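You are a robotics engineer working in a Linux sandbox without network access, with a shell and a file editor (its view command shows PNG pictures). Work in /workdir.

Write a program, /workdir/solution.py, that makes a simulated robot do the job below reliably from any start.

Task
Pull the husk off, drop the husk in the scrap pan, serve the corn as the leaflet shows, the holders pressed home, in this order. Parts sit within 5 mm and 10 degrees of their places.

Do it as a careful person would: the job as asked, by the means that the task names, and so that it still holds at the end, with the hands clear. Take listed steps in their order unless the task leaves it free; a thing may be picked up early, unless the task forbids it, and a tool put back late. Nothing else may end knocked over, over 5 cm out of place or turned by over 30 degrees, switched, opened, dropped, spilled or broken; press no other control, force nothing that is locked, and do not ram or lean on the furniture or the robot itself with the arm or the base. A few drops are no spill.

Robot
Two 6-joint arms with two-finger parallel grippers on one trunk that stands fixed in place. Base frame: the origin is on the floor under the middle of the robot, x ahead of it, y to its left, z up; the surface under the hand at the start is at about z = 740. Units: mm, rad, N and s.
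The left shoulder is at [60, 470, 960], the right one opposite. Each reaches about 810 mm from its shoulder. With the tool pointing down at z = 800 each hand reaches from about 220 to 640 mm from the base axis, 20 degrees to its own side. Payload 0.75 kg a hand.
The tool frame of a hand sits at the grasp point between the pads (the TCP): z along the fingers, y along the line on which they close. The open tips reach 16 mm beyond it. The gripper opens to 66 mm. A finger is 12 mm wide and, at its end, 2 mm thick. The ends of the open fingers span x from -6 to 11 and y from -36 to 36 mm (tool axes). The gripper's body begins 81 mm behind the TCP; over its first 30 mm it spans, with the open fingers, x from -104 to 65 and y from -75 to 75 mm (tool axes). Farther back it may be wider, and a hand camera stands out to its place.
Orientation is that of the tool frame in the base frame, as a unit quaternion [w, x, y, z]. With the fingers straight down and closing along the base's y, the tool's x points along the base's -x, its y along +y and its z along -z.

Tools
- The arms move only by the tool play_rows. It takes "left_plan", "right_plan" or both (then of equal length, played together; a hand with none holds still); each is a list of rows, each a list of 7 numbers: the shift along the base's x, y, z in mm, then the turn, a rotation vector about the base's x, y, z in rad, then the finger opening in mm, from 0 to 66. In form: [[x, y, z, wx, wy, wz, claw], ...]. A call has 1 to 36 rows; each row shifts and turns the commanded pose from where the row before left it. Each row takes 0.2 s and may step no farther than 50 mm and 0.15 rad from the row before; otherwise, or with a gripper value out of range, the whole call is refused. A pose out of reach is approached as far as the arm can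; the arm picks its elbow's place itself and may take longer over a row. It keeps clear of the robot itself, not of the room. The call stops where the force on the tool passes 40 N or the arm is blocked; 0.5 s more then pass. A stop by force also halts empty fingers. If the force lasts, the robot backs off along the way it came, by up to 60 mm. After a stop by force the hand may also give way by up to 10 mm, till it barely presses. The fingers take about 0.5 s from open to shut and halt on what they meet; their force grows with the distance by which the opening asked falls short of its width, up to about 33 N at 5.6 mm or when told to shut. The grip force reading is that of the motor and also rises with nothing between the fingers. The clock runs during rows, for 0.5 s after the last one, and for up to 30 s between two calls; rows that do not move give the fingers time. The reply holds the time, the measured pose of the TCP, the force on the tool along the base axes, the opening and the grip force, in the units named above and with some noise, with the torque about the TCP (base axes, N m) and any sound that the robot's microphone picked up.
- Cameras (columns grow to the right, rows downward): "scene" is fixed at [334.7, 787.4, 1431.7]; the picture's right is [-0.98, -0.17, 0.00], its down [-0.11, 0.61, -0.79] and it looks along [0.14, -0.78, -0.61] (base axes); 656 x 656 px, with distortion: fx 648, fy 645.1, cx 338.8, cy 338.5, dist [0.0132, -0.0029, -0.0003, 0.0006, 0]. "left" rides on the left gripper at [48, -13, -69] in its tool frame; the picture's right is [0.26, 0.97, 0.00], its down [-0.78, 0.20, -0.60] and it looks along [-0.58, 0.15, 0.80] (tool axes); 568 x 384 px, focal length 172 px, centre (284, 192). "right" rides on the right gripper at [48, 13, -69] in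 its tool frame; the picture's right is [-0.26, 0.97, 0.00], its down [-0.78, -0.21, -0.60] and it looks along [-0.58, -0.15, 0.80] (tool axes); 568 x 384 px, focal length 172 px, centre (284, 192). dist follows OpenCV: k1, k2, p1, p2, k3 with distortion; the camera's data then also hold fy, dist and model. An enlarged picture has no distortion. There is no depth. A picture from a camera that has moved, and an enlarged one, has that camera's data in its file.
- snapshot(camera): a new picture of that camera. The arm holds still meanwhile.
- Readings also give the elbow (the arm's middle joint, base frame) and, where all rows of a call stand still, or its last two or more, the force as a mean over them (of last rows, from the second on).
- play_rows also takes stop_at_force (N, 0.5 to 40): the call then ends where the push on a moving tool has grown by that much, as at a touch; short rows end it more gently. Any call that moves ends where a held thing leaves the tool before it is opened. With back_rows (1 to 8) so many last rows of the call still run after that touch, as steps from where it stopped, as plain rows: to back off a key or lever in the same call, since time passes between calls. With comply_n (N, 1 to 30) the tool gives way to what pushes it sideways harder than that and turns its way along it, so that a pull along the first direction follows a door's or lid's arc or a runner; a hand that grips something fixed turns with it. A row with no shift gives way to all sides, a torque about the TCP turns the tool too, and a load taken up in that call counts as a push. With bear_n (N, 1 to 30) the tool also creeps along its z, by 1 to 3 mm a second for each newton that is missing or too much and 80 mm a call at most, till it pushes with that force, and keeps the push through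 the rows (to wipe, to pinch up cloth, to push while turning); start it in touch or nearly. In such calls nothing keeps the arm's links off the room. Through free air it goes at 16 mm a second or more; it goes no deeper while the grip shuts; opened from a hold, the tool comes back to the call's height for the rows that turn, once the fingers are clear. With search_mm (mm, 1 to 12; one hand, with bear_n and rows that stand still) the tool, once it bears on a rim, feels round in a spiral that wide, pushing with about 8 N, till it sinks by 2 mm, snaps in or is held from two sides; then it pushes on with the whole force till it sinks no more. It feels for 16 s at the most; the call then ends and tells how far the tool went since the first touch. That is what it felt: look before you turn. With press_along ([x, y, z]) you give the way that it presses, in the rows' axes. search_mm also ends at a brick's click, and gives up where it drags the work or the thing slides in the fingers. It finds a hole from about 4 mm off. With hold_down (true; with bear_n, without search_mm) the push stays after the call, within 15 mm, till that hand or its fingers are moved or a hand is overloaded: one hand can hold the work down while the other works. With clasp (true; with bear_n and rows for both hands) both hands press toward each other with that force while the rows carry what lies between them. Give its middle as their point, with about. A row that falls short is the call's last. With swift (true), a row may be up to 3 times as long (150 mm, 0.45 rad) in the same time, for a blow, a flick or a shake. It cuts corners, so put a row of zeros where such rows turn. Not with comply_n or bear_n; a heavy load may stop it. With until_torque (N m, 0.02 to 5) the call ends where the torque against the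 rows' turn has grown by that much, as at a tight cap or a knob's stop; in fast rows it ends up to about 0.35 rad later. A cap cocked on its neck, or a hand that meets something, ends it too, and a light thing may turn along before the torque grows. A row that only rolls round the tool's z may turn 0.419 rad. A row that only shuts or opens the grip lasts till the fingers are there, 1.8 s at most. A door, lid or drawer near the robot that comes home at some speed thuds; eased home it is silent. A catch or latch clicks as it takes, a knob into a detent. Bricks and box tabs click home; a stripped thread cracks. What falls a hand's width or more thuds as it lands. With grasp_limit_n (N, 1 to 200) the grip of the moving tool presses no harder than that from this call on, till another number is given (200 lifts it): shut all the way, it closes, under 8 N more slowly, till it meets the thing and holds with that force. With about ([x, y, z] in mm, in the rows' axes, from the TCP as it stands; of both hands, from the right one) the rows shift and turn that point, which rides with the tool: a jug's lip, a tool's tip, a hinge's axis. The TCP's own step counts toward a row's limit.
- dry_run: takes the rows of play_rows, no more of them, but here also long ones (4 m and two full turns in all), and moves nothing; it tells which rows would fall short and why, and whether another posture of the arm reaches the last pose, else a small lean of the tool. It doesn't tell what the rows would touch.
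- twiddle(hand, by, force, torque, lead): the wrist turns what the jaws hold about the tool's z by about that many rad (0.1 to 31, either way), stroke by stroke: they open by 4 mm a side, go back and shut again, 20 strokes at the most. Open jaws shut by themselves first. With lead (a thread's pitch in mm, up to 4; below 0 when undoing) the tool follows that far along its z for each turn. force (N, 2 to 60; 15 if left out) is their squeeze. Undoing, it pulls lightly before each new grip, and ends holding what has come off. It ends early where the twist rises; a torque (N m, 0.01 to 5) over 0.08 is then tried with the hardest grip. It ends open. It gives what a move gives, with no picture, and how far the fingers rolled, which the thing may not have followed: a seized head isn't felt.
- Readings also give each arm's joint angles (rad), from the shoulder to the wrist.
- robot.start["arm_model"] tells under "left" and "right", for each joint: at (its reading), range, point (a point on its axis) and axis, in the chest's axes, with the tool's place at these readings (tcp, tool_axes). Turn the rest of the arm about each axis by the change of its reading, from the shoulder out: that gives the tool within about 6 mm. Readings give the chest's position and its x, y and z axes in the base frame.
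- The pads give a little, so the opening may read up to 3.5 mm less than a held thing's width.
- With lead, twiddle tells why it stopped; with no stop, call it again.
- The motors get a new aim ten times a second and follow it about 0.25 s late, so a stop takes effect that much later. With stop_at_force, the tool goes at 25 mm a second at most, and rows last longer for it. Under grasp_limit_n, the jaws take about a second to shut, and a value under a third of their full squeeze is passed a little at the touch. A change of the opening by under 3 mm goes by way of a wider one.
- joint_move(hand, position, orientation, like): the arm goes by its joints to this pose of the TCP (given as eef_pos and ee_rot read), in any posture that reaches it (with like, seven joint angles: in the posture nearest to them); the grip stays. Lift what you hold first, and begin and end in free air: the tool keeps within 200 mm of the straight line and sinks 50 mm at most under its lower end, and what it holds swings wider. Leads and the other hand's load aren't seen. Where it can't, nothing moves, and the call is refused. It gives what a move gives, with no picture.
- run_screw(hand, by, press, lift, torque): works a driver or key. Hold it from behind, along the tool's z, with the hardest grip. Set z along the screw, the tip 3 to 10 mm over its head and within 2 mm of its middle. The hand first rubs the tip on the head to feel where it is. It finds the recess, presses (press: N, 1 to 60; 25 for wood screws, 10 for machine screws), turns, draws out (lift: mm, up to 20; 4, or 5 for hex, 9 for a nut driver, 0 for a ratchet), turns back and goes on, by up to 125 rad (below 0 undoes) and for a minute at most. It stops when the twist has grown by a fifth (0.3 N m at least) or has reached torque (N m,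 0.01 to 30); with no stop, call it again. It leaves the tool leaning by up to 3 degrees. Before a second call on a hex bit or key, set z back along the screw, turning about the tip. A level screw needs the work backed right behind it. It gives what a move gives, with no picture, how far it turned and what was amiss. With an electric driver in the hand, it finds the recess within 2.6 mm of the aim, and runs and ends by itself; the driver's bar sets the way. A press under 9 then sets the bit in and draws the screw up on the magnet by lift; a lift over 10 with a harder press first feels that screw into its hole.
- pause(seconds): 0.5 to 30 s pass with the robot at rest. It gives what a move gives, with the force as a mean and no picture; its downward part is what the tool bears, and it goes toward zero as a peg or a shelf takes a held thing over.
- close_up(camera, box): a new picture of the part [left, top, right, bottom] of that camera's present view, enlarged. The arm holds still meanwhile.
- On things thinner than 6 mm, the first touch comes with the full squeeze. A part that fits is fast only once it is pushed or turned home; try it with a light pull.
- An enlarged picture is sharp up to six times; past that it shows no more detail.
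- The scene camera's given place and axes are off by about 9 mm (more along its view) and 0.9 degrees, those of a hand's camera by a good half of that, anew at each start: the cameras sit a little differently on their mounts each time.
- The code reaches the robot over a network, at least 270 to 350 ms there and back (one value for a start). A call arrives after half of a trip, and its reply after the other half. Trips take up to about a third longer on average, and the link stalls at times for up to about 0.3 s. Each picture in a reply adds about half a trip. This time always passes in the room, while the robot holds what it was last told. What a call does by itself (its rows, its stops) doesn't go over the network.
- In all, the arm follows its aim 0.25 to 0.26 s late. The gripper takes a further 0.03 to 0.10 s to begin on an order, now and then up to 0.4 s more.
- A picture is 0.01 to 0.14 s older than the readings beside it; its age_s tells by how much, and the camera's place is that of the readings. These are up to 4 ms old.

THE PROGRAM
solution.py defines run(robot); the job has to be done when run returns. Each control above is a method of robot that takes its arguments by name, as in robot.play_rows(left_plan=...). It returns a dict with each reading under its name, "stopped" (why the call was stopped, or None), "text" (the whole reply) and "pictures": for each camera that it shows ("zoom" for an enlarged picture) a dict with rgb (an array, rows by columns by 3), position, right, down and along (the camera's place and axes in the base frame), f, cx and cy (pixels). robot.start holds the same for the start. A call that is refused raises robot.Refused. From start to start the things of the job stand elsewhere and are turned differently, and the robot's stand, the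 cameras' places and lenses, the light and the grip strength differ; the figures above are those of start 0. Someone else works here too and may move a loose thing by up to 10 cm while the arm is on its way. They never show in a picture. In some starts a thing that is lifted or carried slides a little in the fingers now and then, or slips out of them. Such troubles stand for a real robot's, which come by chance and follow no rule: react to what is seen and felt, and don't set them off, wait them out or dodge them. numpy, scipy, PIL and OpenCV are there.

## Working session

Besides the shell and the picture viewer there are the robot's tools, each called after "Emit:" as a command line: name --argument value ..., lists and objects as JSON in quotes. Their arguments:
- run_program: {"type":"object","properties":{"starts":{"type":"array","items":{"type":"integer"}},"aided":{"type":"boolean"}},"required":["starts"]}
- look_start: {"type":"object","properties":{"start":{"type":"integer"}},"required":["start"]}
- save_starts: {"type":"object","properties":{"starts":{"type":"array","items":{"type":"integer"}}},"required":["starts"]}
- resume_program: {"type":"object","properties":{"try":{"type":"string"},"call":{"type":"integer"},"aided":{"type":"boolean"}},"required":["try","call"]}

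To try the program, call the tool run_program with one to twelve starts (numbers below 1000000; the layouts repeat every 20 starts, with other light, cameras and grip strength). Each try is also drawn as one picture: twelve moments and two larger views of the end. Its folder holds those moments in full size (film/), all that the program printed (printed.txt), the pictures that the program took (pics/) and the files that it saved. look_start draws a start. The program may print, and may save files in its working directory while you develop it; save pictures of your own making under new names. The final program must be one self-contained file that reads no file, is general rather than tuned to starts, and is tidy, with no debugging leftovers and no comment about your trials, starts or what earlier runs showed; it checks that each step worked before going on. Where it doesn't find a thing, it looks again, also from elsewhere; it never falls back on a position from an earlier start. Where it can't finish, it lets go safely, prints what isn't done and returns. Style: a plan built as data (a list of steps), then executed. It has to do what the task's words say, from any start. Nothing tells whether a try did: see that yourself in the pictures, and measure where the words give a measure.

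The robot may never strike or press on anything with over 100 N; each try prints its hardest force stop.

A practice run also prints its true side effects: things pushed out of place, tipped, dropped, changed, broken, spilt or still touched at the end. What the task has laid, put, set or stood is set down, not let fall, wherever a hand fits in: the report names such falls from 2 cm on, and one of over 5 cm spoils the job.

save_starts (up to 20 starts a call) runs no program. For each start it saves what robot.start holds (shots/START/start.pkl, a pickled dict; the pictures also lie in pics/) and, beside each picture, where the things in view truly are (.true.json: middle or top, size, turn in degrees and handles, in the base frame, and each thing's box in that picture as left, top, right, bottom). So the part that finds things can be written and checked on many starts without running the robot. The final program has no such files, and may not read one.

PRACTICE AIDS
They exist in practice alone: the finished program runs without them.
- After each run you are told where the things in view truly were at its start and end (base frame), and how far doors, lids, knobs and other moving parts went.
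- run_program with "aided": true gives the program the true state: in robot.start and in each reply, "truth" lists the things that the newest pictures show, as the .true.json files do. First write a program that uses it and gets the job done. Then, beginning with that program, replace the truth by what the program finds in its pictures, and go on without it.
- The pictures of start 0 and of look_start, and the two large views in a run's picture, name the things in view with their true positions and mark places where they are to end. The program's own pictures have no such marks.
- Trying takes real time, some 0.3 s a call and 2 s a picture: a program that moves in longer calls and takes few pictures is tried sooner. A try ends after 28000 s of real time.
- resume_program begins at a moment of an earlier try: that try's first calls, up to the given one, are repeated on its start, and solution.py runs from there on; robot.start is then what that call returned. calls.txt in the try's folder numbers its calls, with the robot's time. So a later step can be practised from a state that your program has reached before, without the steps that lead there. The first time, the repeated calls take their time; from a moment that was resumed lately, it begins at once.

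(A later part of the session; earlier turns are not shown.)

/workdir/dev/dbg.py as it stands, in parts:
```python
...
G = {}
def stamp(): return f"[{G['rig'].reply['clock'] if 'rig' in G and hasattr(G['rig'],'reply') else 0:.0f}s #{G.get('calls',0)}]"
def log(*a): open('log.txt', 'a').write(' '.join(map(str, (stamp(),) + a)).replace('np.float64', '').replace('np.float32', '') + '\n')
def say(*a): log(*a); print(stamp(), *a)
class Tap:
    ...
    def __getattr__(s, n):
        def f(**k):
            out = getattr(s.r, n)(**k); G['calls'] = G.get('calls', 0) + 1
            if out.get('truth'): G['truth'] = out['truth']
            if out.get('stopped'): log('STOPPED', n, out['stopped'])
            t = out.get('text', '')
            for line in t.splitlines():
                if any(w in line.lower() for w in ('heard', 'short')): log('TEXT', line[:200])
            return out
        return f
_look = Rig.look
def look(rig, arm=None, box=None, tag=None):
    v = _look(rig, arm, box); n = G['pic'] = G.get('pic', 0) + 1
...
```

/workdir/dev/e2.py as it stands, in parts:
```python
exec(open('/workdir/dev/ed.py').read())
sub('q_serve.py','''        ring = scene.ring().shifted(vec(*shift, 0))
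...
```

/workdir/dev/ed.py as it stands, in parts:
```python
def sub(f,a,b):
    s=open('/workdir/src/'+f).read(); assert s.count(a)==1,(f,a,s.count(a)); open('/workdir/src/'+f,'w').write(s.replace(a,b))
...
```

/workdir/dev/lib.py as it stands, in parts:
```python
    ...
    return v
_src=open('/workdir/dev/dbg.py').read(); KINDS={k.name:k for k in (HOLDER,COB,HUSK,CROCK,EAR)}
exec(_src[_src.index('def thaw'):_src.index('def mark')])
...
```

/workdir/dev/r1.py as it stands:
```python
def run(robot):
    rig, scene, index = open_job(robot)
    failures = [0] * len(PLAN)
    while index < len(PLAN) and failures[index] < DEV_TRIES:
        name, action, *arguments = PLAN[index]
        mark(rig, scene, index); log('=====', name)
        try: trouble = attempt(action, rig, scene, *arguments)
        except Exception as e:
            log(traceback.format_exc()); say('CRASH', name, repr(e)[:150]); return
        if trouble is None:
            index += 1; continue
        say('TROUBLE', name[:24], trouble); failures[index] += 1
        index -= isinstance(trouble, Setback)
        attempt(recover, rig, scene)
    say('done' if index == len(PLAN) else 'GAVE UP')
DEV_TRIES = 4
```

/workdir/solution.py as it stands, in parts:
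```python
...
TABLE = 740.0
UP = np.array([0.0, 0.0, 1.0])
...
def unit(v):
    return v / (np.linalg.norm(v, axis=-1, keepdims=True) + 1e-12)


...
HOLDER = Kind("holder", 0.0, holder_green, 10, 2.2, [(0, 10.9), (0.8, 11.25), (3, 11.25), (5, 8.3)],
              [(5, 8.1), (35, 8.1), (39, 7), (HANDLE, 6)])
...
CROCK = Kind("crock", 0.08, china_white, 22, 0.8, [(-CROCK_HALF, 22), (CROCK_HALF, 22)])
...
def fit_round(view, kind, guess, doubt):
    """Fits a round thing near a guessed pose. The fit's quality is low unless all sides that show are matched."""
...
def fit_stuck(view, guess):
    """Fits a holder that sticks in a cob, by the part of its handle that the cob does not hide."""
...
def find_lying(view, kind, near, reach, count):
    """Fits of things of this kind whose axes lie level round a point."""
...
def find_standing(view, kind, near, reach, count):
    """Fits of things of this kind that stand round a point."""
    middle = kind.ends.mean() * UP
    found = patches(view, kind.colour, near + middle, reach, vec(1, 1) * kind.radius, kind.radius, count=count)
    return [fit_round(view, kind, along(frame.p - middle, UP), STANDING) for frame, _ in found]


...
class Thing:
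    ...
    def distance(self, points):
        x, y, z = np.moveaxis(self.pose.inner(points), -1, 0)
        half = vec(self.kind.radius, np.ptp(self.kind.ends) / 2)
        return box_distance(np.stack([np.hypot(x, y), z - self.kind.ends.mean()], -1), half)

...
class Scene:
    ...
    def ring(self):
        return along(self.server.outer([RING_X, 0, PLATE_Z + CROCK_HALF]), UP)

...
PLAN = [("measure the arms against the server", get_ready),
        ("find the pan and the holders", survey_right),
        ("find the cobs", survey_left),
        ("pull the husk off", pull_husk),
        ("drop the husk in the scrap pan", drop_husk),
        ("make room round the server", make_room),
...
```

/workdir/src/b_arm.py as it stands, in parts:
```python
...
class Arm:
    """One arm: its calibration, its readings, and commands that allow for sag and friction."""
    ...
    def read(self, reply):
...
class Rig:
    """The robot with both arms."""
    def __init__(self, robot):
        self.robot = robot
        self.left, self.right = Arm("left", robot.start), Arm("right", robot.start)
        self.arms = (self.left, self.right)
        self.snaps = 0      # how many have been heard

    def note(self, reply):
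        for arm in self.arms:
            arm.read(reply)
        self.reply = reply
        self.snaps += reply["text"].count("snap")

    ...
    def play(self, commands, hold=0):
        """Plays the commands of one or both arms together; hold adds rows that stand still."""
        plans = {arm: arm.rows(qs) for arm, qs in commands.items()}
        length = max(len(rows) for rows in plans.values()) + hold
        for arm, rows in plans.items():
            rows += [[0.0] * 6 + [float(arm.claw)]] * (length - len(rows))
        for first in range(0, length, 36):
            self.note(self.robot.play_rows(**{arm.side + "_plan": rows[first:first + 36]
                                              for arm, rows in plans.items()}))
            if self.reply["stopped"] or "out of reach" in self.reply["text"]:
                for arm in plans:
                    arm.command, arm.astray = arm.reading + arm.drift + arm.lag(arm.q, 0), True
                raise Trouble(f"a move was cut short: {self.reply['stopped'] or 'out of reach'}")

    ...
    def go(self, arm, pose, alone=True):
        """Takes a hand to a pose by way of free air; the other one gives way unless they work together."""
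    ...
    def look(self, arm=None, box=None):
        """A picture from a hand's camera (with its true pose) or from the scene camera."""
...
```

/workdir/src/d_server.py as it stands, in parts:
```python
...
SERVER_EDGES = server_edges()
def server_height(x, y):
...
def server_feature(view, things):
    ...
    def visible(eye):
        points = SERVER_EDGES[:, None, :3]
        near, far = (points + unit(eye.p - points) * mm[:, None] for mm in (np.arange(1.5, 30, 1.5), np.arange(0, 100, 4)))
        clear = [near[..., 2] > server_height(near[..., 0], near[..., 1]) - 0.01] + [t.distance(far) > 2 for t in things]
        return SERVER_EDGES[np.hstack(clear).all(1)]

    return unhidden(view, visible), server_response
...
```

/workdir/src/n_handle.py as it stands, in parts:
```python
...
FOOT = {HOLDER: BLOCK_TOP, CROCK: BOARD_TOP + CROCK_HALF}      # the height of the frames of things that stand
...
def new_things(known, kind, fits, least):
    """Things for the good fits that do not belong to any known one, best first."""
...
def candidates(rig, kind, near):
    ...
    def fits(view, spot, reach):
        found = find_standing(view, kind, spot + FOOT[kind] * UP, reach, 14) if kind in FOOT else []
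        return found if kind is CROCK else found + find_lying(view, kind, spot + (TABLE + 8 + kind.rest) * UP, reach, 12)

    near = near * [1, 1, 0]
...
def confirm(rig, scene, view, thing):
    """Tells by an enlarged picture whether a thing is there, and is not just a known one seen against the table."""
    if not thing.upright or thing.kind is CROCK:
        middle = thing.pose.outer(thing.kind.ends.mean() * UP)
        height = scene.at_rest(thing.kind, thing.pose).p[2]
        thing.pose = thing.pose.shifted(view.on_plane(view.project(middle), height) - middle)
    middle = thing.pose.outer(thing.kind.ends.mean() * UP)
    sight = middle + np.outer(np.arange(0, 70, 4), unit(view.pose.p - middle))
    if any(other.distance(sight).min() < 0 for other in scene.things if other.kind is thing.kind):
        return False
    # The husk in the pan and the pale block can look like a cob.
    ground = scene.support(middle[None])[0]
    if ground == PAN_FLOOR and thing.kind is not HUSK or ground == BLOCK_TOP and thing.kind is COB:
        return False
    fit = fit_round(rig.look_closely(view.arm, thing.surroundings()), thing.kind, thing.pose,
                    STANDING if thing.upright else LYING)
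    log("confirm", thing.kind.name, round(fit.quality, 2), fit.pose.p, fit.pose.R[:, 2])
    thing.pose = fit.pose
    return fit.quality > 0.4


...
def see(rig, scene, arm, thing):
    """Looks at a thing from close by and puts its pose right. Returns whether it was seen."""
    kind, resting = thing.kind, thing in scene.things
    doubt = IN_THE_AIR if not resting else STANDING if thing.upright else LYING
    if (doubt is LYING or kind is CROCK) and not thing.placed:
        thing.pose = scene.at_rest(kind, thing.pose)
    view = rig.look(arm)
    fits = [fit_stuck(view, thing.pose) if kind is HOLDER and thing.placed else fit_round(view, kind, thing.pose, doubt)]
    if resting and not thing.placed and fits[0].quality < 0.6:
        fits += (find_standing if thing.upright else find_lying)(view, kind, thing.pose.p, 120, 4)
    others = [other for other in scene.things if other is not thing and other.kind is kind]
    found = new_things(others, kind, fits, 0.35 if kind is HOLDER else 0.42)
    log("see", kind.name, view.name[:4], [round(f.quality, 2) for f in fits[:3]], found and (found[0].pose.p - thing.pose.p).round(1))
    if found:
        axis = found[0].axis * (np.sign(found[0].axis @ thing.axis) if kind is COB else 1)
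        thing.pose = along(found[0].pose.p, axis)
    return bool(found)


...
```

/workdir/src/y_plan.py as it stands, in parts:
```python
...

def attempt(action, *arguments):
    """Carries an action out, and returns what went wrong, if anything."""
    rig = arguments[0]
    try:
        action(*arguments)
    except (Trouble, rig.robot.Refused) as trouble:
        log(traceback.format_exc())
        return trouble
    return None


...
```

```bash
cd /workdir; cat src/p_husk.py src/q_serve.py
```

```text
# ---------------------------------------------------------------- the husk

BARE_END, PULL = -55, 135      # where the cob is held, along its axis, and how far the husk is drawn


def husk_grips(place):
    return lying_grips(place, (60, 52), 55)


def end_grips(at):
    """Grips from the side of the husk's mouth."""
    return lambda place: lying_grips(place, (228, 222, 217), at, back=45, up=10)


def bring_within_reach(rig, scene, ear):
    """The left hand draws the ear along its axis until the right one can get at the bare end, and the husk has room.

    Where no such move will do, it lifts the ear and lays it where one will."""
    left, right = rig.arms

    def workable(place):
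        drawn = [aim(left.held, place.shifted(mm * place.R[:, 2] + 2 * UP), -left.pose.R[:, 2]) for mm in (0, 70, PULL)]
        return (scene.squeeze(left, drawn, left.width) < np.inf and
                all(choose_grip(scene, right, ear, end_grips(at), place) for at in (BARE_END, BARE_END + 12)))

    for mm in range(0, 140, 10):
        if workable(ear.pose.shifted(-mm * ear.axis)):
            if mm:
                rig.move(left, left.pose.shifted(-mm * ear.axis), speed=40, free=False)
            ear.pose = left.pose * left.held
            return
    left.bound = False
    put_aside(rig, scene, left, vec(340, 240, 0), lambda place: 0 if place.R[1, 2] > 0.9 else np.inf)
    raise Trouble("the right hand could not reach the bare end of the cob")


def pull_husk(rig, scene):
    left, right = rig.arms
    empty_hand(rig, scene, left)
    ear = find(rig, scene, EAR)[0]
    take(rig, scene, left, ear, husk_grips)
    left.bound = True
    bring_within_reach(rig, scene, ear)
    take(rig, scene, right, ear, end_grips(BARE_END))
    right.bound = True
    if right.width > GRIPPED[COB][1]:
        raise Trouble("the right hand has caught the husk")
    rig.move(left, left.pose.shifted(PULL * ear.axis + 2 * UP), speed=45, free=False)
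    check_hold(left, right)
    drawn = ((left.pose * left.held).p - (right.pose * right.held).p) @ ear.axis
    log("drawn", drawn)
    if drawn < PULL - 18:
        raise Trouble("the husk did not come off")
    left.thing, left.bound = Thing(HUSK, left.pose * left.held), False
    right.thing = Thing(COB, right.pose * right.held)
    rig.move(right, right.pose.shifted(-4 * UP), speed=25, free=False)
    let_go(rig, scene, right, back=45, up=15)


def look_into_pan(rig, scene):
    """Puts the pan's place right, and returns whether the husk lies in it."""
    arm, known = rig.right, scene.pan
    rig.go(arm, viewpoint(arm, known.p + 30 * UP, 90, 20, 0, 300))
    for view in itertools.chain([rig.look(arm)], (view for view, _ in lookouts(rig, known.p))):
        pan = find_pan(view, known.p)
        if pan:
            scene.pan = pan
            log("pan", view.name[:4], pan.p - known.p, round(leaves_in_pan(view, pan), 2))
            return leaves_in_pan(view, pan) > 0.04
    raise Trouble("the pan was not found")


def drop_husk(rig, scene):
    left, right = rig.arms
    if not right.thing and look_into_pan(rig, scene) and not left.thing:
        scene.lost = [thing for thing in scene.lost if thing.kind is not HUSK]
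        scene.things = [thing for thing in scene.things if thing.kind is not HUSK]
        return
    if not left.thing and not right.thing:
        husk = find(rig, scene, HUSK)[0]
        direct = choose_grip(scene, right, husk, end_grips(-10))
        take(rig, scene, *((right, husk, end_grips(-10)) if direct else (left, husk, husk_grips)))
    if left.thing:
        hand_over(rig, scene, left, along(vec(380, 100, 850), level(85 * DEG)), UP, end_grips(-10))

    def in_pan():
        return aim(right.held, along(scene.pan.outer([-62, 0, 44]), scene.pan.R[:, 0]), UP)

    rig.go(right, in_pan().shifted(vec(-140, -40, 190)))
    pan = find_pan(rig.look(right), scene.pan.p)
    log("pan again", pan and pan.p - scene.pan.p)
    if pan and np.linalg.norm(pan.p - scene.pan.p) > 12:
        scene.pan = pan
    rig.go(right, in_pan().shifted(90 * UP))
    check_hold(right)
    rig.move(right, in_pan(), speed=80)
    husk = let_go(rig, scene, right, up=110)
    mislay(scene, husk)
    if not look_into_pan(rig, scene):
        raise Trouble("the husk is not seen in the pan")
    scene.lost.remove(husk)


# ---------------------------------------------------------------- the server and the cobs

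MOST_SHIFT = 40.5       # the server is not slid farther than this from where it was found
LINE_UP = SPIKE + 5     # the gap between collar and cob at which a holder is lined up
PRESS_GRIP = in_hand(70, 17, 6)
COB_DEPTH = 8.5         # how far beyond the TCP a cob is gripped


def crock_grips(arm, point, spread=40):
    heading = heading_of(point - SHOULDER[arm.side])
    return [grip for angle in (-35, -29, -41)
            for grip in standing_grips(in_hand(angle, 12, 8), heading, spread, 0, 45)]


def laid_by(arm, held, groove):
    """The pose of a cob in a groove for which a hand that holds it so leans toward its own side."""
    return along(groove.p, np.sign(held.R[0, 2]) * INWARD[arm.side] * groove.R[:, 2])


def reach_for(arm, groove, angle, at):
    """The reach that a hand has to spare when it lays a cob in a groove, with this grip on it."""
    held = in_hand(angle, at, COB_DEPTH)
    return arm.spare(aim(held, laid_by(arm, held, groove), UP))


def tightness(rig, scene, server):
    """How tight the rest of the job would be with the server in this pose."""
    trial = copy.copy(scene)
    trial.server, trial.things = server, []
    grooves = [trial.groove(number) for number in range(4)]
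    cost = min(0.7 * max(18 - reach_for(rig.left, grooves[-1], 55, 0), 0) ** 2, 400)
    hand = np.vstack([hand_points(LET_GO[HOLDER]), PRESS_GRIP.outer(HOLDER.points)])
    for groove in grooves:
        out = -groove.R[:, 2]
        pose = aim(PRESS_GRIP, along(groove.p + (COB_END + LINE_UP) * out, out), UP)
        cost += 3 * (np.maximum(ROOM - trial.distances(pose.outer(hand))[2:], 0) ** 2).sum()
    rim = server.outer([(x, y, 5) for x in np.linspace(-PLATE_X, PLATE_X - 15, 12) for y in (-PLATE_Y, PLATE_Y)])
    cost += 5 * (np.maximum(ROOM - trial.distances(rim)[2:], 0) ** 2).sum()
    trial.things, ring = [Thing(COB, groove) for groove in grooves[2:]], trial.ring()
    return cost + min(150, *(choose_setting(trial, arm, CROCK, crock_grips(arm, ring.p), ring)[1] for arm in rig.arms))


def roomier_place(rig, scene):
    """Where to slide the empty server so that the hands have room beside it; None if it may stay."""
    home = scene.server_found
    shifts = sorted((vec(x, y, 0) for x in (0, -12, -24) for y in range(0, 44, 4)), key=np.linalg.norm)
    goal = min((home.shifted(home.R @ shift) for shift in shifts if np.linalg.norm(shift) < MOST_SHIFT),
               key=lambda pose: tightness(rig, scene, pose) + 0.5 * np.linalg.norm(pose.p - home.p))
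    gain = tightness(rig, scene, scene.server) - tightness(rig, scene, goal)
    log("slide", home.inner(scene.server.p), home.inner(goal.p), round(gain), round(tightness(rig, scene, goal)))
    too_far = np.linalg.norm(scene.server.p - home.p) > MOST_SHIFT + 4
    return goal if too_far or gain > 40 and np.linalg.norm(goal.p - scene.server.p) > 7 else None


def make_room(rig, scene):
    """Slides the empty server a little, by its lip, if the hands would lack room beside it."""
    arm = rig.left
    for _ in range(4):
        goal = roomier_place(rig, scene)
        if goal is None:
            return
        empty_hand(rig, scene, arm)
        lips = np.array([(x, 88.4, 0) for x in GROOVES])
        lip = lips[np.abs(unit(lips) @ scene.server.inner(goal.p)).argmax()] + (PLATE_Z + 0.5) * UP
        shift = goal.p - scene.server.p

        def on_lip():
            R = tool_axes(heading_of(scene.server.R[:, 0]) + np.pi, 0)
            return Pose(scene.server.outer(lip) - R @ vec(PAD_X, 0, TIP_Z), R)

        arm.claw = 26
        rig.go(arm, on_lip().shifted(60 * UP))
        check_server(rig, scene, arm)
        if np.linalg.norm(goal.p - scene.server.p - shift) > 12:
            continue
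        rig.move(arm, on_lip().shifted(12 * UP), speed=60)
        rig.settle(arm, on_lip().shifted(12 * UP))
        rig.move(arm, on_lip().shifted(-2 * UP), speed=30, free=False)
        if 3 < rig.grip(arm, 0) < 11:
            drag(rig, scene, arm, goal.p - scene.server.p)
        rig.grip(arm, 26)
        rig.move(arm, arm.pose.shifted(70 * UP), speed=90, free=False)
        check_server(rig, scene, arm)


def drag(rig, scene, arm, shift):
    """Drags the server by a shift, and eases the pull off."""
    start = aimed = arm.pose
    step = 0.7 * shift
    for _ in range(8):
        before, aimed = aimed, aimed.shifted(step)
        rig.ease({arm: arm.step(inverse(arm.side, aimed) - inverse(arm.side, before))})
        rest = shift - (arm.pose.p - start.p) * [1, 1, 0]
        log("drag", rest, arm.force)
        if rest @ unit(shift) < min(4.5, 0.4 * np.linalg.norm(shift)):
            break
        step = rest * min(0.9, 12 / np.linalg.norm(rest))
    scene.move_server(scene.server.shifted(shift - rest))
    rig.move(arm, arm.pose, free=False)


def cob_grips(arm, groove):
    """Grips on a cob for laying it in a groove: in its middle, unless the hand needs more reach."""
    for angles, at in (((62, 55, 48), 0), ((55,), 0), ((55,), 14), ((55,), 28)):
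        if reach_for(arm, groove, angles[0], at) > 9:
            break
    helds = [in_hand(angle + 180 * (way < 0), way * at, COB_DEPTH) for way in (1, -1) for angle in angles]
    return lambda place: [Grip(held, wrist, up=60) for wrist in banked(place) for held in helds]


def check_laid(rig, scene, arm, cob, number, leeway):
    """Looks whether a cob lies in its groove, no farther than the leeway from the middle."""
    check_server(rig, scene, arm)
    cob.placed = False
    if not see(rig, scene, arm, cob):
        mislay(scene, cob)
        return False
    ends = scene.groove(number).inner(cob.pose.outer([(0, 0, -COB_END), (0, 0, COB_END)]))
    log("cob off", ends[:, 0], ends[:, 2].mean())
    cob.placed = np.abs(ends[:, 0]).max() < 6 and abs(ends[:, 2].mean()) < leeway
    return cob.placed


def next_cobs(rig, scene, number):
    """The cobs that may go into a groove, the handiest first. One that lies astray on the server must be next."""
    cobs, groove = find(rig, scene, COB), scene.groove(number).p
    if any(thing.kind is COB for thing in scene.lost):
        raise Trouble("a cob is missing")
    astray = [cob for cob in cobs if server_height(*scene.server.inner(cob.pose.p)[:2]) > 0]
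    if astray:
        return [min(astray, key=lambda cob: np.linalg.norm(cob.pose.p - groove))]
    return sorted(cobs, key=lambda cob: np.linalg.norm(cob.pose.p - groove + 100 * scene.server.R[:, 0]))


def fetch_cob(rig, scene, number):
    """Takes the next cob, if possible with a hand that reaches the groove."""
    groove, cobs = scene.groove(number), next_cobs(rig, scene, number)
    for arm in sorted(rig.arms, key=lambda arm: reach_for(arm, groove, 55, 28) < 3):
        for cob in cobs:
            if choose_grip(scene, arm, cob, cob_grips(arm, groove)):
                return take(rig, scene, arm, cob, cob_grips(arm, groove))
    raise Trouble("no cob is within reach")


def lay_cob(rig, scene, number):
    for arm in rig.arms:
        if arm.thing and arm.thing.kind is not COB:
            empty_hand(rig, scene, arm)
    if not rig.left.thing and not rig.right.thing:
        fetch_cob(rig, scene, number)
    arm, other = rig.arms if rig.left.thing else rig.arms[::-1]

    def place():
        return laid_by(arm, arm.held, scene.groove(number))

    grips = [Grip(arm.held, wrist) for wrist in banked(place(), (0, 8, -8, 16, -16))]
    grip, _ = choose_setting(scene, arm, COB, grips, place())
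    if grip is None:
        others = cob_grips(other, scene.groove(number))
        put_aside(rig, scene, arm, vec(320, -120 * INWARD[arm.side], 0),
                  lambda spot: 300 * (choose_grip(scene, other, arm.thing, others, spot) is None))
        raise Trouble(f"the {arm.side} hand cannot reach groove {number + 1}")
    carry(rig, scene, arm, grip.pose(place()).shifted(28 * UP))
    expected = scene.server
    see_held(rig, arm, check_server(rig, scene, arm))
    if not number and np.linalg.norm(scene.server.p - expected.p) > 15 and roomier_place(rig, scene):
        raise Setback("the server has been moved to where the hands lack room")
    set_down(rig, arm, grip.wrist, place())
    cob = let_go(rig, scene, arm, up=65)
    cob.pose = place()
    if not check_laid(rig, scene, arm, cob, number, 4.2):
        raise Trouble("the cob does not lie in the middle of its groove")
    scene.served.append(cob)


# ---------------------------------------------------------------- the crock

CROCK_AIMS = [vec(-0.4, 0, 0) + mm * level(a * DEG)
              for mm, angles in ((0, [0]), (2.2, (240, 120, 0, 180, 300, 60)), (4.3, (210, 30, 150, 330, 270, 90)))
              for a in angles]


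def fetch_crock(rig, scene, arm, held):
    """Gets the crock into this hand, to be held so. If it is out of its reach, the other hand brings it nearer."""
    other = rig.other(arm)

    def grips(place):
        return standing_grips(held, heading_of(place.p - SHOULDER[arm.side]), 40, 0, 45)

    if not other.thing:
        if not any(thing.kind is CROCK for thing in scene.things + scene.lost):
            scene.lost.append(Thing(CROCK, scene.tray.shifted(-100 * scene.tray.R[:, 1])))
        crock = find(rig, scene, CROCK)[0]
        if not choose_grip(scene, arm, crock, grips):
            take(rig, scene, other, crock, lambda place: crock_grips(other, place.p, 30))
    if other.thing:
        put_aside(rig, scene, other, vec(300, -100 * INWARD[arm.side], 0),
                  lambda place: choose_setting(scene, arm, CROCK, grips(place), place)[1])
    take(rig, scene, arm, find(rig, scene, CROCK)[0], grips)


def seat_crock(rig, scene, arm, wrist):
    """Lowers the crock into the ring; where it meets the rim, it tries a little aside. Returns whether it sank in."""
    carry(rig, scene, arm, aim(arm.held, scene.ring(), wrist).shifted(60 * UP + 82 * wrist))
    check_server(rig, scene, arm)
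    see_held(rig, arm)
    rig.move(arm, aim(arm.held, scene.ring(), wrist).shifted(60 * UP), speed=80)
    for shift in CROCK_AIMS:
        set_down(rig, arm, wrist, scene.ring().shifted(shift))
        log("crock at", shift, (arm.pose * arm.held).p - scene.ring().p)
        if (arm.pose * arm.held).p[2] < scene.ring().p[2] + 4.5:
            return True
    return False


def crock_seated(rig, scene, arm, crock):
    """Looks from above whether the crock stands in the ring, and not on its rim."""
    check_server(rig, scene, arm)
    crock.pose = scene.ring()
    if not see(rig, scene, arm, crock):
        mislay(scene, crock)
        return False
    fit = fit_round(rig.look_closely(arm, crock.surroundings()), CROCK, crock.pose, PERCHED)
    off = fit.pose.p - scene.ring().p
    log("crock off", round(fit.quality, 2), off)
    crock.placed = fit.quality > 0.4 and np.hypot(off[0], off[1]) < 4.5 and off[2] < 4.8
    return crock.placed


def set_crock(rig, scene):
    ring = scene.ring()
    settings = {arm: choose_setting(scene, arm, CROCK, crock_grips(arm, ring.p), ring) for arm in rig.arms}
    arm = min(rig.arms, key=lambda arm: settings[arm][1] + 25 * (arm is rig.left))
    grip = settings[arm][0]
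    log("crock by", arm.side, [round(s[1]) if s[0] else None for s in settings.values()])
    if grip is None:
        raise Trouble("neither hand reaches the ring")
    if not arm.thing:
        fetch_crock(rig, scene, arm, grip.held)
    if not seat_crock(rig, scene, arm, grip.wrist):
        raise Trouble("the crock does not go into the ring")
    if not crock_seated(rig, scene, arm, let_go(rig, scene, arm, up=50)):
        raise Trouble("the crock is not seen to sit in the ring")
```

```bash
cd /workdir; cat src/r_holders.py
```

```text
# ---------------------------------------------------------------- the holders

GIVE = vec(10, 4.8, 4.3, 20, 10.5, 25) / 1000      # rad by which the joints yield to 1 N m
RISES = (0, 1.5, -1.5, 0, 3, -3, 0.8, -0.8, 4.5)   # heights at which a spike is tried, from the likeliest one
TEST_DEPTH = 5.0                                   # how far a spike is sent to find out whether it goes in


def top_grips(scene):
    return lambda place: standing_grips(in_hand(-37, 37, 10.5), heading_of(scene.block.R[:, 1]), 20, 0, 35)


def side_grips(place):
    return [grip for angle in (68, 65) for grip in standing_grips(in_hand(angle, 21, 7), -35 * DEG, 30, 10, 30, 5)]


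def floor_grips(place):
    return lying_grips(place, (70, 62, 78), 17, depth=9.5, up=45)


def draw_holder(rig, scene, grips, far):
    """The right hand draws a holder out of the block: from the leftmost row, the far or the near one."""
    def turn_of(holder):
        x, y, _ = scene.block.inner(holder.pose.p)
        return -y - (0.2 if far else -0.2) * x

    holders = sorted((holder for holder in scene.loose(HOLDER) if holder.upright), key=turn_of)
    take(rig, scene, *first_in_reach(scene, [rig.right], holders, grips), grips, top_grips(scene))
    rig.move(rig.right, rig.right.pose.shifted(35 * UP), speed=50, free=False)
    check_hold(rig.right)


def fetch_holder(rig, scene, arm):
    """Gets a holder into a hand, crosswise. The left one is passed those from the block by the right one."""
    right = rig.right
    if not (right.thing and stands_in_hand(right)):
        for holder in find(rig, scene, HOLDER):
            if not holder.upright and choose_grip(scene, arm, holder, floor_grips):
                return take(rig, scene, arm, holder, floor_grips)
        if arm is right:
            return draw_holder(rig, scene, side_grips, far=False)
        empty_hand(rig, scene, right)
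        draw_holder(rig, scene, top_grips(scene), far=True)
    hand_over(rig, scene, right, along(vec(370, 120, 860), vec(0, -np.sin(16 * DEG), np.cos(16 * DEG))), vec(0, -1, 0),
              lambda place: [Grip(in_hand(70, 14, 10.5), unit(np.cross(place.R[:, 2], [1, 0, 0])), back=35)])


class End:
    """One end of a cob, and the hand that presses a holder into it.

    Gaps are those between the collar and the end face as it was first seen."""

    def __init__(self, arm, cob):
        self.arm, self.cob = arm, cob
        self.out = -INWARD[arm.side] * np.sign(cob.axis[1]) * unit(cob.axis * [1, 1, 0])
        self.hole = vec(*cob.pose.p[:2], TABLE + COB_AXIS_Z) + COB_END * self.out
        self.wrist, self.lift = UP, np.zeros(3)      # the side on which the wrist is; how far over the hole it aims
        self.moved = None                            # how far the face has gone outward since it was first seen
        self.picture = self.pictured = None          # the end before the spike touched it, and how far it had moved
        self.force = 0.0

    def pose(self, gap, shift=0):
        return aim(self.arm.held, along(self.hole + gap * self.out + shift, self.out), self.wrist)

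    @property
    def gap(self):
        return ((self.arm.pose * self.arm.held).p - self.hole) @ self.out

    @property
    def aside(self):
        """How far the collar is off the hole's axis."""
        return (self.arm.pose * self.arm.held).p - self.hole - self.gap * self.out

    @property
    def entered(self):
        return self.arm.side in self.cob.holders

    def choose_wrist(self, rig, scene):
        """Leans the hand so that it has room. A holder that sits too badly for that is laid down to be taken anew."""
        def squeeze(wrist):
            self.wrist = wrist
            return scene.squeeze(self.arm, [self.pose(LINE_UP), self.pose(4)], self.arm.width, scene.served)

        self.wrist = roomiest(banked(along(self.hole, self.out), (0, 6, -6, 12, -12, 18, -18)), squeeze)
        if self.wrist is None:
            empty_hand(rig, scene, self.arm)
            raise Trouble(f"the {self.arm.side} hand has no room beside the cob")

    def come_near(self, rig, scene):
        arm = self.arm
        self.choose_wrist(rig, scene)
        rig.go(arm, self.pose(LINE_UP + 3, 32 * UP), alone=False)
        check_hold(arm)
        see_held(rig, arm)
        self.choose_wrist(rig, scene)
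        log("wrist", self.wrist * 57, arm.held.p)
        rig.move(arm, self.pose(LINE_UP + 4, 32 * UP), self.pose(LINE_UP + 2), speed=50)
        check_hold(arm)

    def take_hold(self, rig, scene):
        """Grips the holder that already sticks in this end."""
        take(rig, scene, self.arm, self.cob.holders[self.arm.side],
             lambda place: [Grip(PRESS_GRIP, wrist, up=50) for wrist in banked(place, (0, 6, -6, 12, -12))])
        self.arm.bound, self.moved, self.wrist = True, 0.0, -self.arm.pose.R[:, 2]
        self.hole = (self.arm.pose * self.arm.held).p - self.gap * self.out

    def see_hole(self, rig):
        """Looks at the holder and the hole in one picture, from farther back if the hole does not show."""
        arm, guess = self.arm, self.hole + (self.moved or 0) * self.out
        face = along(guess, self.out).outer(turned_part((0, 24)))
        for _ in range(3):
            arm.thing.pose = arm.pose * arm.held
            view = rig.look_closely(arm, np.vstack([arm.thing.surroundings(), face]))
            see_held(rig, arm, view)
            ray = find_hole(view, guess, self.out, 11 if self.moved is None else 4.5)
            if ray is not None:
                hole = view.pose.p + ray * (guess[2] - view.pose.p[2]) / ray[2]
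                log("hole", arm.side, view.name[:4], hole - guess)
                self.moved = 0.0 if self.moved is None else (hole - self.hole) @ self.out
                self.hole = hole - self.moved * self.out
                return
            rig.move(arm, arm.pose.shifted(3 * self.out + 4 * UP), speed=25)
        raise Trouble(f"the {arm.side} hand does not see the hole in the cob")

    def push(self, gap, force):
        """The command that takes the collar to this gap along the hole's axis, against a force if that isn't None."""
        arm = self.arm
        command = arm.steer(self.pose(gap, self.lift), self.out * (force is not None))
        harder, self.force = (force or 0) - self.force, force or 0
        return command + GIVE * joint_torques(arm.side, arm.aim, -harder * self.out, self.hole)

    def depth(self, rig):
        """How deep the spike is seen to be in the cob."""
        shift = cob_shift(self.picture, rig.look(self.arm), self.hole + self.pictured * self.out, self.out)
        self.moved = self.gap - SPIKE if shift is None else self.pictured + shift
        return SPIKE - self.gap + self.moved

    def note_entry(self):
        """From now on the hand keeps to where the spike has gone in, and bears the cob rather than leans on it."""
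        self.cob.holders[self.arm.side] = self.arm.thing
        self.arm.thing.placed = self.arm.bound = True
        self.arm.rise += 0.6 * (self.lift[2] - self.arm.rise)
        self.lift = (self.lift + self.aside) / 2 + 0.7 * UP


def push(rig, gaps, force=None):
    rig.ease({end.arm: end.push(gap, force) for end, gap in gaps.items()})
    log("push", force and round(force), *[f"{g:.1f}:{e.gap:.1f}{e.aside[[0, 2]].round(1)}F{e.arm.force[1]}" for e, g in gaps.items()])
    check_hold(*rig.arms)


def line_up(rig, ends, rise):
    """Glides the spikes to just before their holes, and this much above them."""
    for end in ends:
        end.see_hole(rig)
        end.lift, end.force = (end.arm.rise + rise) * UP, 0.0
    for ahead in (5.2, 3.7, 2.6, 1.8):
        push(rig, {end: end.moved + SPIKE + ahead for end in ends})
    for _ in range(3):
        astray = [end for end in ends if np.linalg.norm(np.cross(end.arm.error, end.out)) > 0.7]
        if astray:
            push(rig, {end: end.moved + SPIKE + 1.5 for end in astray})
    for end in ends:
        end.picture, end.pictured = rig.look(end.arm), end.moved


def try_spikes(rig, ends):
    """Sends spikes that are lined up against their holes, and a little farther if it isn't clear that they go in."""
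    for depth, force in ((0, 0), (2, 1), (TEST_DEPTH, 2)):
        push(rig, {end: end.moved + SPIKE - depth for end in ends}, force)
    depths = {end: end.depth(rig) for end in ends}
    log("depth", [(end.arm.side, round(d, 1)) for end, d in depths.items()])
    unsure = [end for end in ends if 1.2 < depths[end] < 3.3]
    if unsure:
        push(rig, {end: end.pictured + SPIKE - TEST_DEPTH - 2.5 * (end in unsure) for end in ends}, 3)
        depths = {end: end.depth(rig) for end in ends}
        log("depth", [(end.arm.side, round(d, 1)) for end, d in depths.items()])
    for end in ends:
        if depths[end] >= 3.3:
            end.note_entry()


def enter(rig, ends):
    """Gets both spikes into their holes; a spike that misses is tried at another height."""
    for rise in RISES:
        outside = [end for end in ends if not end.entered]
        if not outside:
            return
        line_up(rig, outside, rise)
        try_spikes(rig, outside)
        missed = [end for end in ends if not end.entered]
        if len(missed) == 1 and len(outside) == 2:
            # The spike that is in goes deeper and backs the cob; the other one stops the cob where it lay.
            for shift, force in ((3, 4), (TEST_DEPTH, 4), (TEST_DEPTH, 0)):
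                push(rig, {end: SPIKE - TEST_DEPTH + (-shift if end.entered else shift) for end in ends}, force)
        for end in missed:
            end.moved = end.gap - SPIKE + (TEST_DEPTH / 2 if len(outside) == 1 else 0)
        if missed:
            rig.follow({end.arm: end.arm.line(end.pose(end.moved + LINE_UP + 2)) for end in missed}, 25, free=False)
    if not all(end.entered for end in ends):
        raise Trouble("a spike does not go into its hole")


def press_home(rig, ends, centring):
    """Presses both holders in against each other, and brings the cob to the middle of its groove meanwhile."""
    left, right = ends
    firsts = np.maximum([end.gap - end.moved for end in ends], 0)
    snaps, force, lead = rig.snaps + max(1, np.sum(firsts > 1.5)), 2.0, (left.moved - right.moved) / 2

    def press(gap):
        nonlocal lead
        gaps = np.minimum(gap, firsts)
        push(rig, {left: gaps[0] + lead, right: gaps[1] - lead}, force)
        lead = np.clip(lead + 0.5 * (centring - (left.gap - gaps[0] - right.gap + gaps[1]) / 2), -9, 9)
        return (left.gap + right.gap - gaps.sum()) / 2

    for gap in (11, 8, 5, 2, *[0] * 10):
        behind = press(gap)
        if force >= 30 or rig.snaps >= snaps:
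            break
        force = min(force + np.clip(1.2 * behind, 3 * (gap == 0), 5), 30)
    left.cob.presses += 1 + (rig.snaps >= snaps)
    for force in (0.5 * force, 0, 0):
        press(0)


def see_stuck(rig, end):
    """The holder in a cob's end as the left hand sees it, or else the hand on that side from nearer by; or None."""
    holder = Thing(HOLDER, along(end.hole, end.out))
    for arm, again in ((rig.left, False), (end.arm, True)):
        if again:
            rig.go(arm, viewpoint(arm, end.hole + HANDLE / 2 * end.out, 70, 25, 0, 190))
        view = rig.look_closely(arm, holder.surroundings())
        fit = fit_stuck(view, holder.pose)
        log("collar", view.name[:4], round(fit.quality, 2), end.cob.pose.inner(fit.pose.p))
        if fit.quality > (0.35 if abs(holder.pose.inner(fit.pose.p)[0]) < 3 else 0.62):
            holder.pose, holder.placed = fit.pose, True
            return holder
    return None


def holders_home(rig, scene, number):
    """Looks from above how a cob and its holders lie. Returns whether all three are where they belong."""
    arm, cob = rig.left, scene.served[number]
    rig.go(arm, viewpoint(arm, cob.pose.p - 15 * scene.server.R[:, 1], 90, 20, 0, 225))
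    stuck, cob.holders, cob.doubted = list(cob.holders.values()), {}, False
    mislay(scene, *stuck)
    laid = check_laid(rig, scene, arm, cob, number, 9 if stuck else 5.5)
    for hand in rig.arms if cob in scene.things else ():
        missing = [thing for thing in scene.lost if thing.kind is HOLDER]
        holder = missing and see_stuck(rig, End(hand, cob))
        if holder:
            scene.lost.remove(missing[-1])
            cob.holders[hand.side] = holder
            scene.things += [holder] * bool(laid)
    if not laid:
        scene.served.pop()
        cob.doubted = bool(cob.holders)
        raise Setback("the cob has left its place")
    collars = [scene.groove(number).inner(holder.pose.p)[2] for holder in cob.holders.values()]
    log("collars", np.round(collars, 1))
    play = min(2.5 * cob.presses, 5)
    return len(collars) == 2 and np.ptp(collars) < 2 * COB_END + play and abs(np.mean(collars)) < 3.8


def fit_holders(rig, scene, number):
    cob = scene.served[number]
    if cob.doubted and holders_home(rig, scene, number):
        return
    ends = [End(arm, cob) for arm in rig.arms]
    for end in ends:
        if end.entered:
            empty_hand(rig, scene, end.arm)
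    for end in ends:
        if not end.entered and not end.arm.thing:
            fetch_holder(rig, scene, end.arm)
    cob.doubted = True
    for end in sorted(ends, key=lambda end: end.entered):
        (end.take_hold if end.entered else end.come_near)(rig, scene)
    enter(rig, ends)
    press_home(rig, ends, -scene.server.inner(cob.pose.p)[1])
    for end in ends:
        let_go(rig, scene, end.arm, up=55)
    cob.pose = scene.groove(number)
    if not holders_home(rig, scene, number):
        raise Trouble("the holders are not home, or the cob is not in the middle")
```

```bash
cd /workdir; cat dev/lg.sh; grep -n -B14 -A25 "in the way" runs/032_start107/log.txt | grep -v "^[0-9]*-  " | cut -c1-200 | head -70; echo ------; grep -n -B6 -A14 "TROUBLE" runs/032_start118/log.txt | grep -v "^[0-9]*-  " | cut -c1-220 | head -70
```

```text
#!/bin/bash
# lg.sh run pattern starts...
r=$1; p=$2; shift; shift
for s in "$@"; do echo "--- $s"; sed -n "/$p/,\$p" /workdir/runs/${r}_start$s/log.txt | grep -v "File\|\^\^\|~~\|^    \|^$\|Traceback\|^<run" | cut -c1-170; done
335-[884s #495] down 6 [ 1.6 -2.1  5.9] [-5.6  7.6  0.1]
336-[884s #495] set down 6 [ 1.6 -2.1 11.9] [-5.6  7.6  0.1]
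337-[884s #495] crock at [-1.5 -1.9  0. ] [ 0.1 -4.  11.9]
338-[886s #496] Traceback (most recent call last):
349:    raise Trouble(f"something is in the way of the {arm.thing.kind.name}")
350:<run_path>.Trouble: something is in the way of the crock
351-
352:[886s #496] TROUBLE set the butter crock in  something is in the way of the crock
353-[889s #498] ===== set the butter crock in the ring
354-[889s #498] crock by left [0, None]
355-[892s #500] server v110 0.61 68 [ 0.1 -0.   0.6 -0.  -0.   0. ]
356-[892s #501] held crock v111 0.87 [-0.2  0.1  0.2] 35.0
357-[899s #504] down 18.5 [-0.2  0.1 -2.5] [-0.2 -0.2  0.9]
358-[900s #505] down 16 [-0.1 -0.1 -1.2] [ 1.5 -1.6  0.1]
359-[902s #506] down 14 [-0.1 -0.2 -0.9] [-0.8  1.   0.5]
360-[903s #507] down 12 [-0.4 -0.3 -0.6] [-0.3  1.2  1.6]
361-[905s #508] down 10 [-1.4  0.5 -3.3] [-4.6  5.2  1. ]
362-[906s #509] down 8 [-1.7  0.9 -4.2] [-2.3  4.5  0.7]
363-[908s #510] down 6 [-1.   0.1 -4.6] [-7.4  7.9  1.6]
364-[908s #510] set down 6 [-1.   0.1  1.4] [-7.4  7.9  1.6]
365-[908s #510] crock at [-0.4  0.   0. ] [-1.4  0.1  1.4]
366-[911s #513] server v112 0.56 27 [-1.6 -0.9  0.1  0.   0.  -0.1]
367-[922s #516] server v113 0.47 89 [ 0.1  0.7 -0.6  0.   0.   0.2]
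368-[934s #519] server v114 0.61 30 [-1.6 -1.4 -0.   0.   0.  -0.3]
369-[934s #520] see crock v115 [(0.93)] [2.7 1.2 0.2]
370-[934s #521] crock off 0.99 [2.3 1.6 2.6]
371-[934s #521] ===== take the hands clear
372-[946s #523] done
------
67-<run_path>.Trouble: the holders do not stand as they did
68-
69:[219s #110] TROUBLE press the holders of cob the holders do not stand as they did
70-[221s #111] ===== press the holders of cob 1 home
71-[224s #114] search holder v029 [(0.92), (0.81), (0.76), (0.73), (0.69), (0.7), (0.36), (0.09), (0.22), (0.39), (0.27), (0.43), (0.3), (0.26), (0.27), (0.41), (0.2), (0.26), (0.23), (0.22), (0.23)]
72-[224s #115] confirm holder 0.97 [ 341.3 -164.1  776. ] [-0.  0.  1.]
73-[224s #116] confirm holder 0.9 [ 390.3 -164.7  775.9] [-0.  0.  1.]
74-[224s #117] confirm holder 0.85 [ 340.7 -210.7  776. ] [0. 0. 1.]
75-[224s #118] confirm holder 0.77 [ 389.6 -211.6  776. ] [-0.  0.  1.]
76-[224s #119] confirm holder 0.82 [ 339.4 -303.3  775.9] [0. 0. 1.]
77-[224s #120] confirm holder 0.81 [ 340.3 -256.4  775.9] [0. 0. 1.]
78-[224s #120] search holder v028 [(0.55), (0.46), (0.31), (0.47), (0.41), (0.46), (0.21), (0.0), (0.33), (0.68), (0.52), (0.39), (0.48), (0.36), (0.25), (0.4), (0.49), (0.28), (0.36), (0.52), (0.31)]
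79-[224s #121] confirm holder 0.43 [ 339.9 -300.   776. ] [-0. -0.  1.]
80-[232s #124] search holder v038 [(0.82), (0.76), (0.83), (0.69), (0.86), (0.76), (0.69), (0.65), (0.22), (0.18), (0.17), (0.23), (0.06), (0.21), (0.37), (0.34), (0.4), (0.41), (0.4), (0.33), (0.34), (0.22), (0.22), (0.
81-[232s #125] confirm holder 0.86 [ 387.8 -255.8  775.9] [0. 0. 1.]
82-[236s #127] see holder v040 [(0.81)] [-1.  -0.7 -0.1]
83-[242s #131] shut right holder 14.6 [ 0.7 -0.2  0.1]
--
348-<run_path>.Trouble: the holder is not where it was
349-
350:[746s #453] TROUBLE press the holders of cob the holder is not where it was
351-[748s #454] ===== press the holders of cob 4 home
352-[750s #457] search holder v117 [(0.75), (0.63), (0.06), (0.06), (0.01), (0.03), (0.32), (0.28), (0.18), (0.21), (0.21), (0.18), (0.19), (0.07), (0.02), (0.01), (0.02)]
353-[750s #458] confirm holder 0.84 [ 388.8 -301.9  775.9] [ 0. -0.  1.]
354-[755s #460] see holder v119 [(0.73)] [-0.6 -1.5 -0.1]
355-[764s #466] shut right holder 14.8 [-1.5  0.7 -1.7]
356-[780s #471] see holder v120 [(0.54)] [ 1.1 -0.1  1.3]
357-[783s #473] shut left holder 14.6 [ 0.8 -1.7  0.3]
358-[790s #477] see holder v121 [(0.81)] [ 1.2  0.5 -0.1]
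359-[805s #484] shut right holder 14.6 [ 0.3 -0.8 -0.1]
360-[814s #487] held holder v122 0.8 [ 2.  -1.  -4.1] 72.0
361-[814s #487] wrist [ 0.  0. 57.] [19.1 -1.  10. ]
362-[822s #490] held holder v123 0.78 [ 0.5  0.1 -2.2] 68.0
363-[822s #490] wrist [ 0.  0. 57.] [23.   0.1 11.7]
364-[824s #492] held holder v124 0.78 [-0.  -0.1 -0. ] 72.0
```

```bash
cd /workdir; cat dev/ed.py; python3 - <<'EOF'
exec(open('/workdir/dev/ed.py').read())
sub('b_arm', '''        self.reply = reply
        self.snaps''', '''        self.snaps''')
sub('b_arm', '''            self.note(self.robot.play_rows(**{arm.side + "_plan": rows[first:first + 36]
                                              for arm, rows in plans.items()}))
            if self.reply["stopped"] or "out of reach" in self.reply["text"]:
''', '''            reply = self.robot.play_rows(**{arm.side + "_plan": rows[first:first + 36] for arm, rows in plans.items()})
            self.note(reply)
            if reply["stopped"] or "out of reach" in reply["text"]:
''')
sub('b_arm', '''{self.reply['stopped'] or 'out of reach'}''', '''{reply['stopped'] or 'out of reach'}''')
EOF
grep -n "reply" src/b_arm.py | head -30; python3 -c "import pyflakes" ; python3 -c "import pycodestyle"; awk 'length>120 && !/log\(/ {print FILENAME": "FNR}' src/*.py
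```

```text
def sub(f,a,b):
    s=open('/workdir/src/'+f).read(); assert s.count(a)==1,(f,a,s.count(a)); open('/workdir/src/'+f,'w').write(s.replace(a,b))
def fn(f,name,new):
    """replace a top-level def/class"""
    import re
    s=open('/workdir/src/'+f).read(); m=re.search(r'^(def|class) '+name+r'\b.*?(?=^\S|\Z)',s.replace('\n\n\n','\n\n\n'),re.S|re.M)
    a=m.start(); e=re.search(r'\n\n\n(?=\S)|\n*\Z',s[a:]); b=a+e.start()
    open('/workdir/src/'+f,'w').write((s[:a]+new.strip('\n')+s[b:]) if new.strip() else s[:a]+s[b:].lstrip('\n'))
22:    def __init__(self, side, reply):
32:        self.read(reply)
36:        self.lens = View(reply["pictures"][side])
39:    def read(self, reply):
40:        w, x, y, z = reply[self.side + "_ee_rot"]
41:        self.read_pose = Pose(reply[self.side + "_eef_pos"], Rotation.from_quat([x, y, z, w]).as_matrix())
42:        self.reading = np.array(reply[self.side + "_joint angles"])[JOINT_READINGS]
43:        self.width = reply[self.side + "_gripper_width"]
44:        self.force = np.array(reply[self.side + "_contact_force"])
205:    def note(self, reply):
207:            arm.read(reply)
208:        self.reply = reply
209:        self.snaps += reply["text"].count("snap")
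229:            if self.reply["stopped"] or "out of reach" in self.reply["text"]:
232:                raise Trouble(f"a move was cut short: {self.reply['stopped'] or 'out of reach'}")
src/d_server.py: 49
src/d_server.py: 50
src/n_handle.py: 73
src/n_handle.py: 142Traceback (most recent call last):
  File "<stdin>", line 2, in <module>
  File "<string>", line 2, in sub
FileNotFoundError: [Errno 2] No such file or directory: '/workdir/src/b_arm'
Traceback (most recent call last):
  File "<string>", line 1, in <module>
    import pyflakes
ModuleNotFoundError: No module named 'pyflakes'
Traceback (most recent call last):
  File "<string>", line 1, in <module>
    import pycodestyle
ModuleNotFoundError: No module named 'pycodestyle'
```

```bash
cd /workdir; python3 - <<'EOF'
exec(open('/workdir/dev/ed.py').read())
sub('b_arm.py', '''        self.reply = reply
        self.snaps''', '''        self.snaps''')
sub('b_arm.py', '''            self.note(self.robot.play_rows(**{arm.side + "_plan": rows[first:first + 36]
                                              for arm, rows in plans.items()}))
            if self.reply["stopped"] or "out of reach" in self.reply["text"]:
''', '''            reply = self.robot.play_rows(**{arm.side + "_plan": rows[first:first + 36] for arm, rows in plans.items()})
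            self.note(reply)
            if reply["stopped"] or "out of reach" in reply["text"]:
''')
sub('b_arm.py', '''{self.reply['stopped'] or 'out of reach'}''', '''{reply['stopped'] or 'out of reach'}''')
sub('b_arm.py', '''        self.force = np.array(reply[self.side + "_contact_force"])
''', '')
sub('d_server.py', '''        near, far = (points + unit(eye.p - points) * mm[:, None] for mm in (np.arange(1.5, 30, 1.5), np.arange(0, 100, 4)))
        clear = [near[..., 2] > server_height(near[..., 0], near[..., 1]) - 0.01] + [t.distance(far) > 2 for t in things]
        return SERVER_EDGES[np.hstack(clear).all(1)]
''', '''        sight = unit(eye.p - points)
        near, far = points + sight * np.arange(1.5, 30, 1.5)[:, None], points + sight * np.arange(0, 100, 4)[:, None]
        above = near[..., 2] > server_height(near[..., 0], near[..., 1]) - 0.01
        return SERVER_EDGES[np.hstack([above] + [thing.distance(far) > 2 for thing in things]).all(1)]
''')
sub('n_handle.py', '''        found = find_standing(view, kind, spot + FOOT[kind] * UP, reach, 14) if kind in FOOT else []
        return found if kind is CROCK else found + find_lying(view, kind, spot + (TABLE + 8 + kind.rest) * UP, reach, 12)
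''', '''        standing = find_standing(view, kind, spot + FOOT[kind] * UP, reach, 14) if kind in FOOT else []
        lying = find_lying(view, kind, spot + (TABLE + 8 + kind.rest) * UP, reach, 12) if kind is not CROCK else []
        return standing + lying
''')
sub('n_handle.py', '''    view = rig.look(arm)
    fits = [fit_stuck(view, thing.pose) if kind is HOLDER and thing.placed else fit_round(view, kind, thing.pose, doubt)]
''', '''    view, stuck = rig.look(arm), kind is HOLDER and thing.placed
    fits = [fit_stuck(view, thing.pose) if stuck else fit_round(view, kind, thing.pose, doubt)]
''')
sub('n_handle.py', '''    thing.pose = fit.pose
    return fit.quality > 0.4
''', '''    thing.pose = fit.pose
    return bool(new_things(scene.things, thing.kind, [fit], 0.4))
''')
sub('y_plan.py', '''def attempt(action, *arguments):
    """Carries an action out, and returns what went wrong, if anything."""
    rig = arguments[0]
    try:
        action(*arguments)
    except (Trouble, rig.robot.Refused) as trouble:
''', '''def attempt(action, *arguments):
    """Carries an action out, and returns what went wrong, if anything. No failure keeps the robot from letting go."""
    try:
        action(*arguments)
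    except Exception as trouble:
''')
s=open('dev/dbg.py').read()
s=s.replace("""{G['rig'].reply['clock'] if 'rig' in G and hasattr(G['rig'],'reply') else 0:.0f}""","""{G.get('clock',0):.0f}""")
s=s.replace("""G['calls'] = G.get('calls', 0) + 1
""","""G['calls'] = G.get('calls', 0) + 1; G['clock'] = out.get('clock', G.get('clock', 0))
""")
s=s.replace("_look = Rig.look\n","""_read = Arm.read
def read(arm, reply): _read(arm, reply); arm.force = np.array(reply[arm.side + '_contact_force'])
Arm.read = read
_look = Rig.look
""")
open('dev/dbg.py','w').write(s)
s=open('dev/r1.py').read()
s=s.replace("say('TROUBLE', name[:24], trouble)","say('TROUBLE', name[:24], trouble if isinstance(trouble, Trouble) else 'CRASH ' + repr(trouble)[:150])")
open('dev/r1.py','w').write(s)
EOF
cat > dev/final.py <<'EOF'
import ast, glob, re, collections
src = ''.join(open(f).read() for f in sorted(glob.glob('/workdir/src/[a-y]_*.py')))
src = ''.join(l for l in src.splitlines(True) if not l.lstrip().startswith('log('))
open('/workdir/solution.py', 'w').write(src)
tree = ast.parse(src); compile(src, 'solution.py', 'exec')
print(len(src.splitlines()), 'lines; long:', [i + 1 for i, l in enumerate(src.splitlines()) if len(l) > 120 or l != l.rstrip()])
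loads = collections.Counter(n.id for n in ast.walk(tree) if isinstance(n, ast.Name) and isinstance(n.ctx, ast.Load))
aloads = {n.attr for n in ast.walk(tree) if isinstance(n, ast.Attribute) and isinstance(n.ctx, ast.Load)}
defs = {n.name for n in ast.walk(tree) if isinstance(n, (ast.FunctionDef, ast.ClassDef))}
print('unused defs', [d for d in defs if not loads[d] and d not in aloads and not d.startswith('__')])
top = [n.id for s in tree.body if isinstance(s, ast.Assign) for t in s.targets for n in ast.walk(t) if isinstance(n, ast.Name)]
top += [a.asname or a.name for s in tree.body if isinstance(s, (ast.Import, ast.ImportFrom)) for a in s.names]
print('unused globals', [t for t in top if not loads[t]])
print('unread attrs', {n.attr for n in ast.walk(tree) if isinstance(n, ast.Attribute) and isinstance(n.ctx, ast.Store)} - aloads)
import builtins
stored = {n.id for n in ast.walk(tree) if isinstance(n, ast.Name) and isinstance(n.ctx, ast.Store)} | {a.arg for a in ast.walk(tree) if isinstance(a, ast.arg)} | defs | set(top) | {h.name for h in ast.walk(tree) if isinstance(h, ast.ExceptHandler)}
print('undefined', [n for n in loads if n not in stored and not hasattr(builtins, n)])
for f in ast.walk(tree):
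    if isinstance(f, ast.FunctionDef):
        l = {n.id for n in ast.walk(f) if isinstance(n, ast.Name) and isinstance(n.ctx, ast.Load)}
        s = {n.id for n in ast.walk(f) if isinstance(n, ast.Name) and isinstance(n.ctx, ast.Store)} | {a.arg for a in f.args.args}
        if s - l - {'_', 'self'}: print('unused in', f.name, s - l - {'_', 'self'})
print([w for w in ('log(', 'truth', 'open(', 'pickle', '.name[', 'traceback') if w in src])
EOF
python3 dev/final.py
```

```text
2472 lines; long: []
unused defs ['run']
unused globals []
unread attrs set()
undefined []
unused in side_grips {'place'}
unused in clear_hands {'scene'}
[]
```

```bash
cd /workdir; python3 - <<'EOF'
s=open('src/a_geom.py').read()
head='''"""Husks an ear of corn, drops the husk in the scrap pan, and serves four cobs with their holders and the butter.

The order is that of the leaflet: a cob into the groove farthest from the ring, its two holders, the next groove and
so on, and last the butter crock into the ring. PLAN, at the end, lists the steps. Each step looks before it acts and
checks its result; one that fails is taken up again from what is then seen.

The arms are soft and their readings are off, so both are first measured against the server, and are then steered
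through a model of their sag and friction. Things are found by fitting their shapes to edges in the hands' pictures.
Lengths are in mm, in the base frame unless a frame is named.
"""
'''
open('src/a_geom.py','w').write(head+s)
EOF
python3 dev/final.py; cp solution.py dev/final_v1.py
```

```text
2482 lines; long: []
unused defs ['run']
unused globals []
unread attrs set()
undefined []
unused in side_grips {'place'}
unused in clear_hands {'scene'}
[]
```

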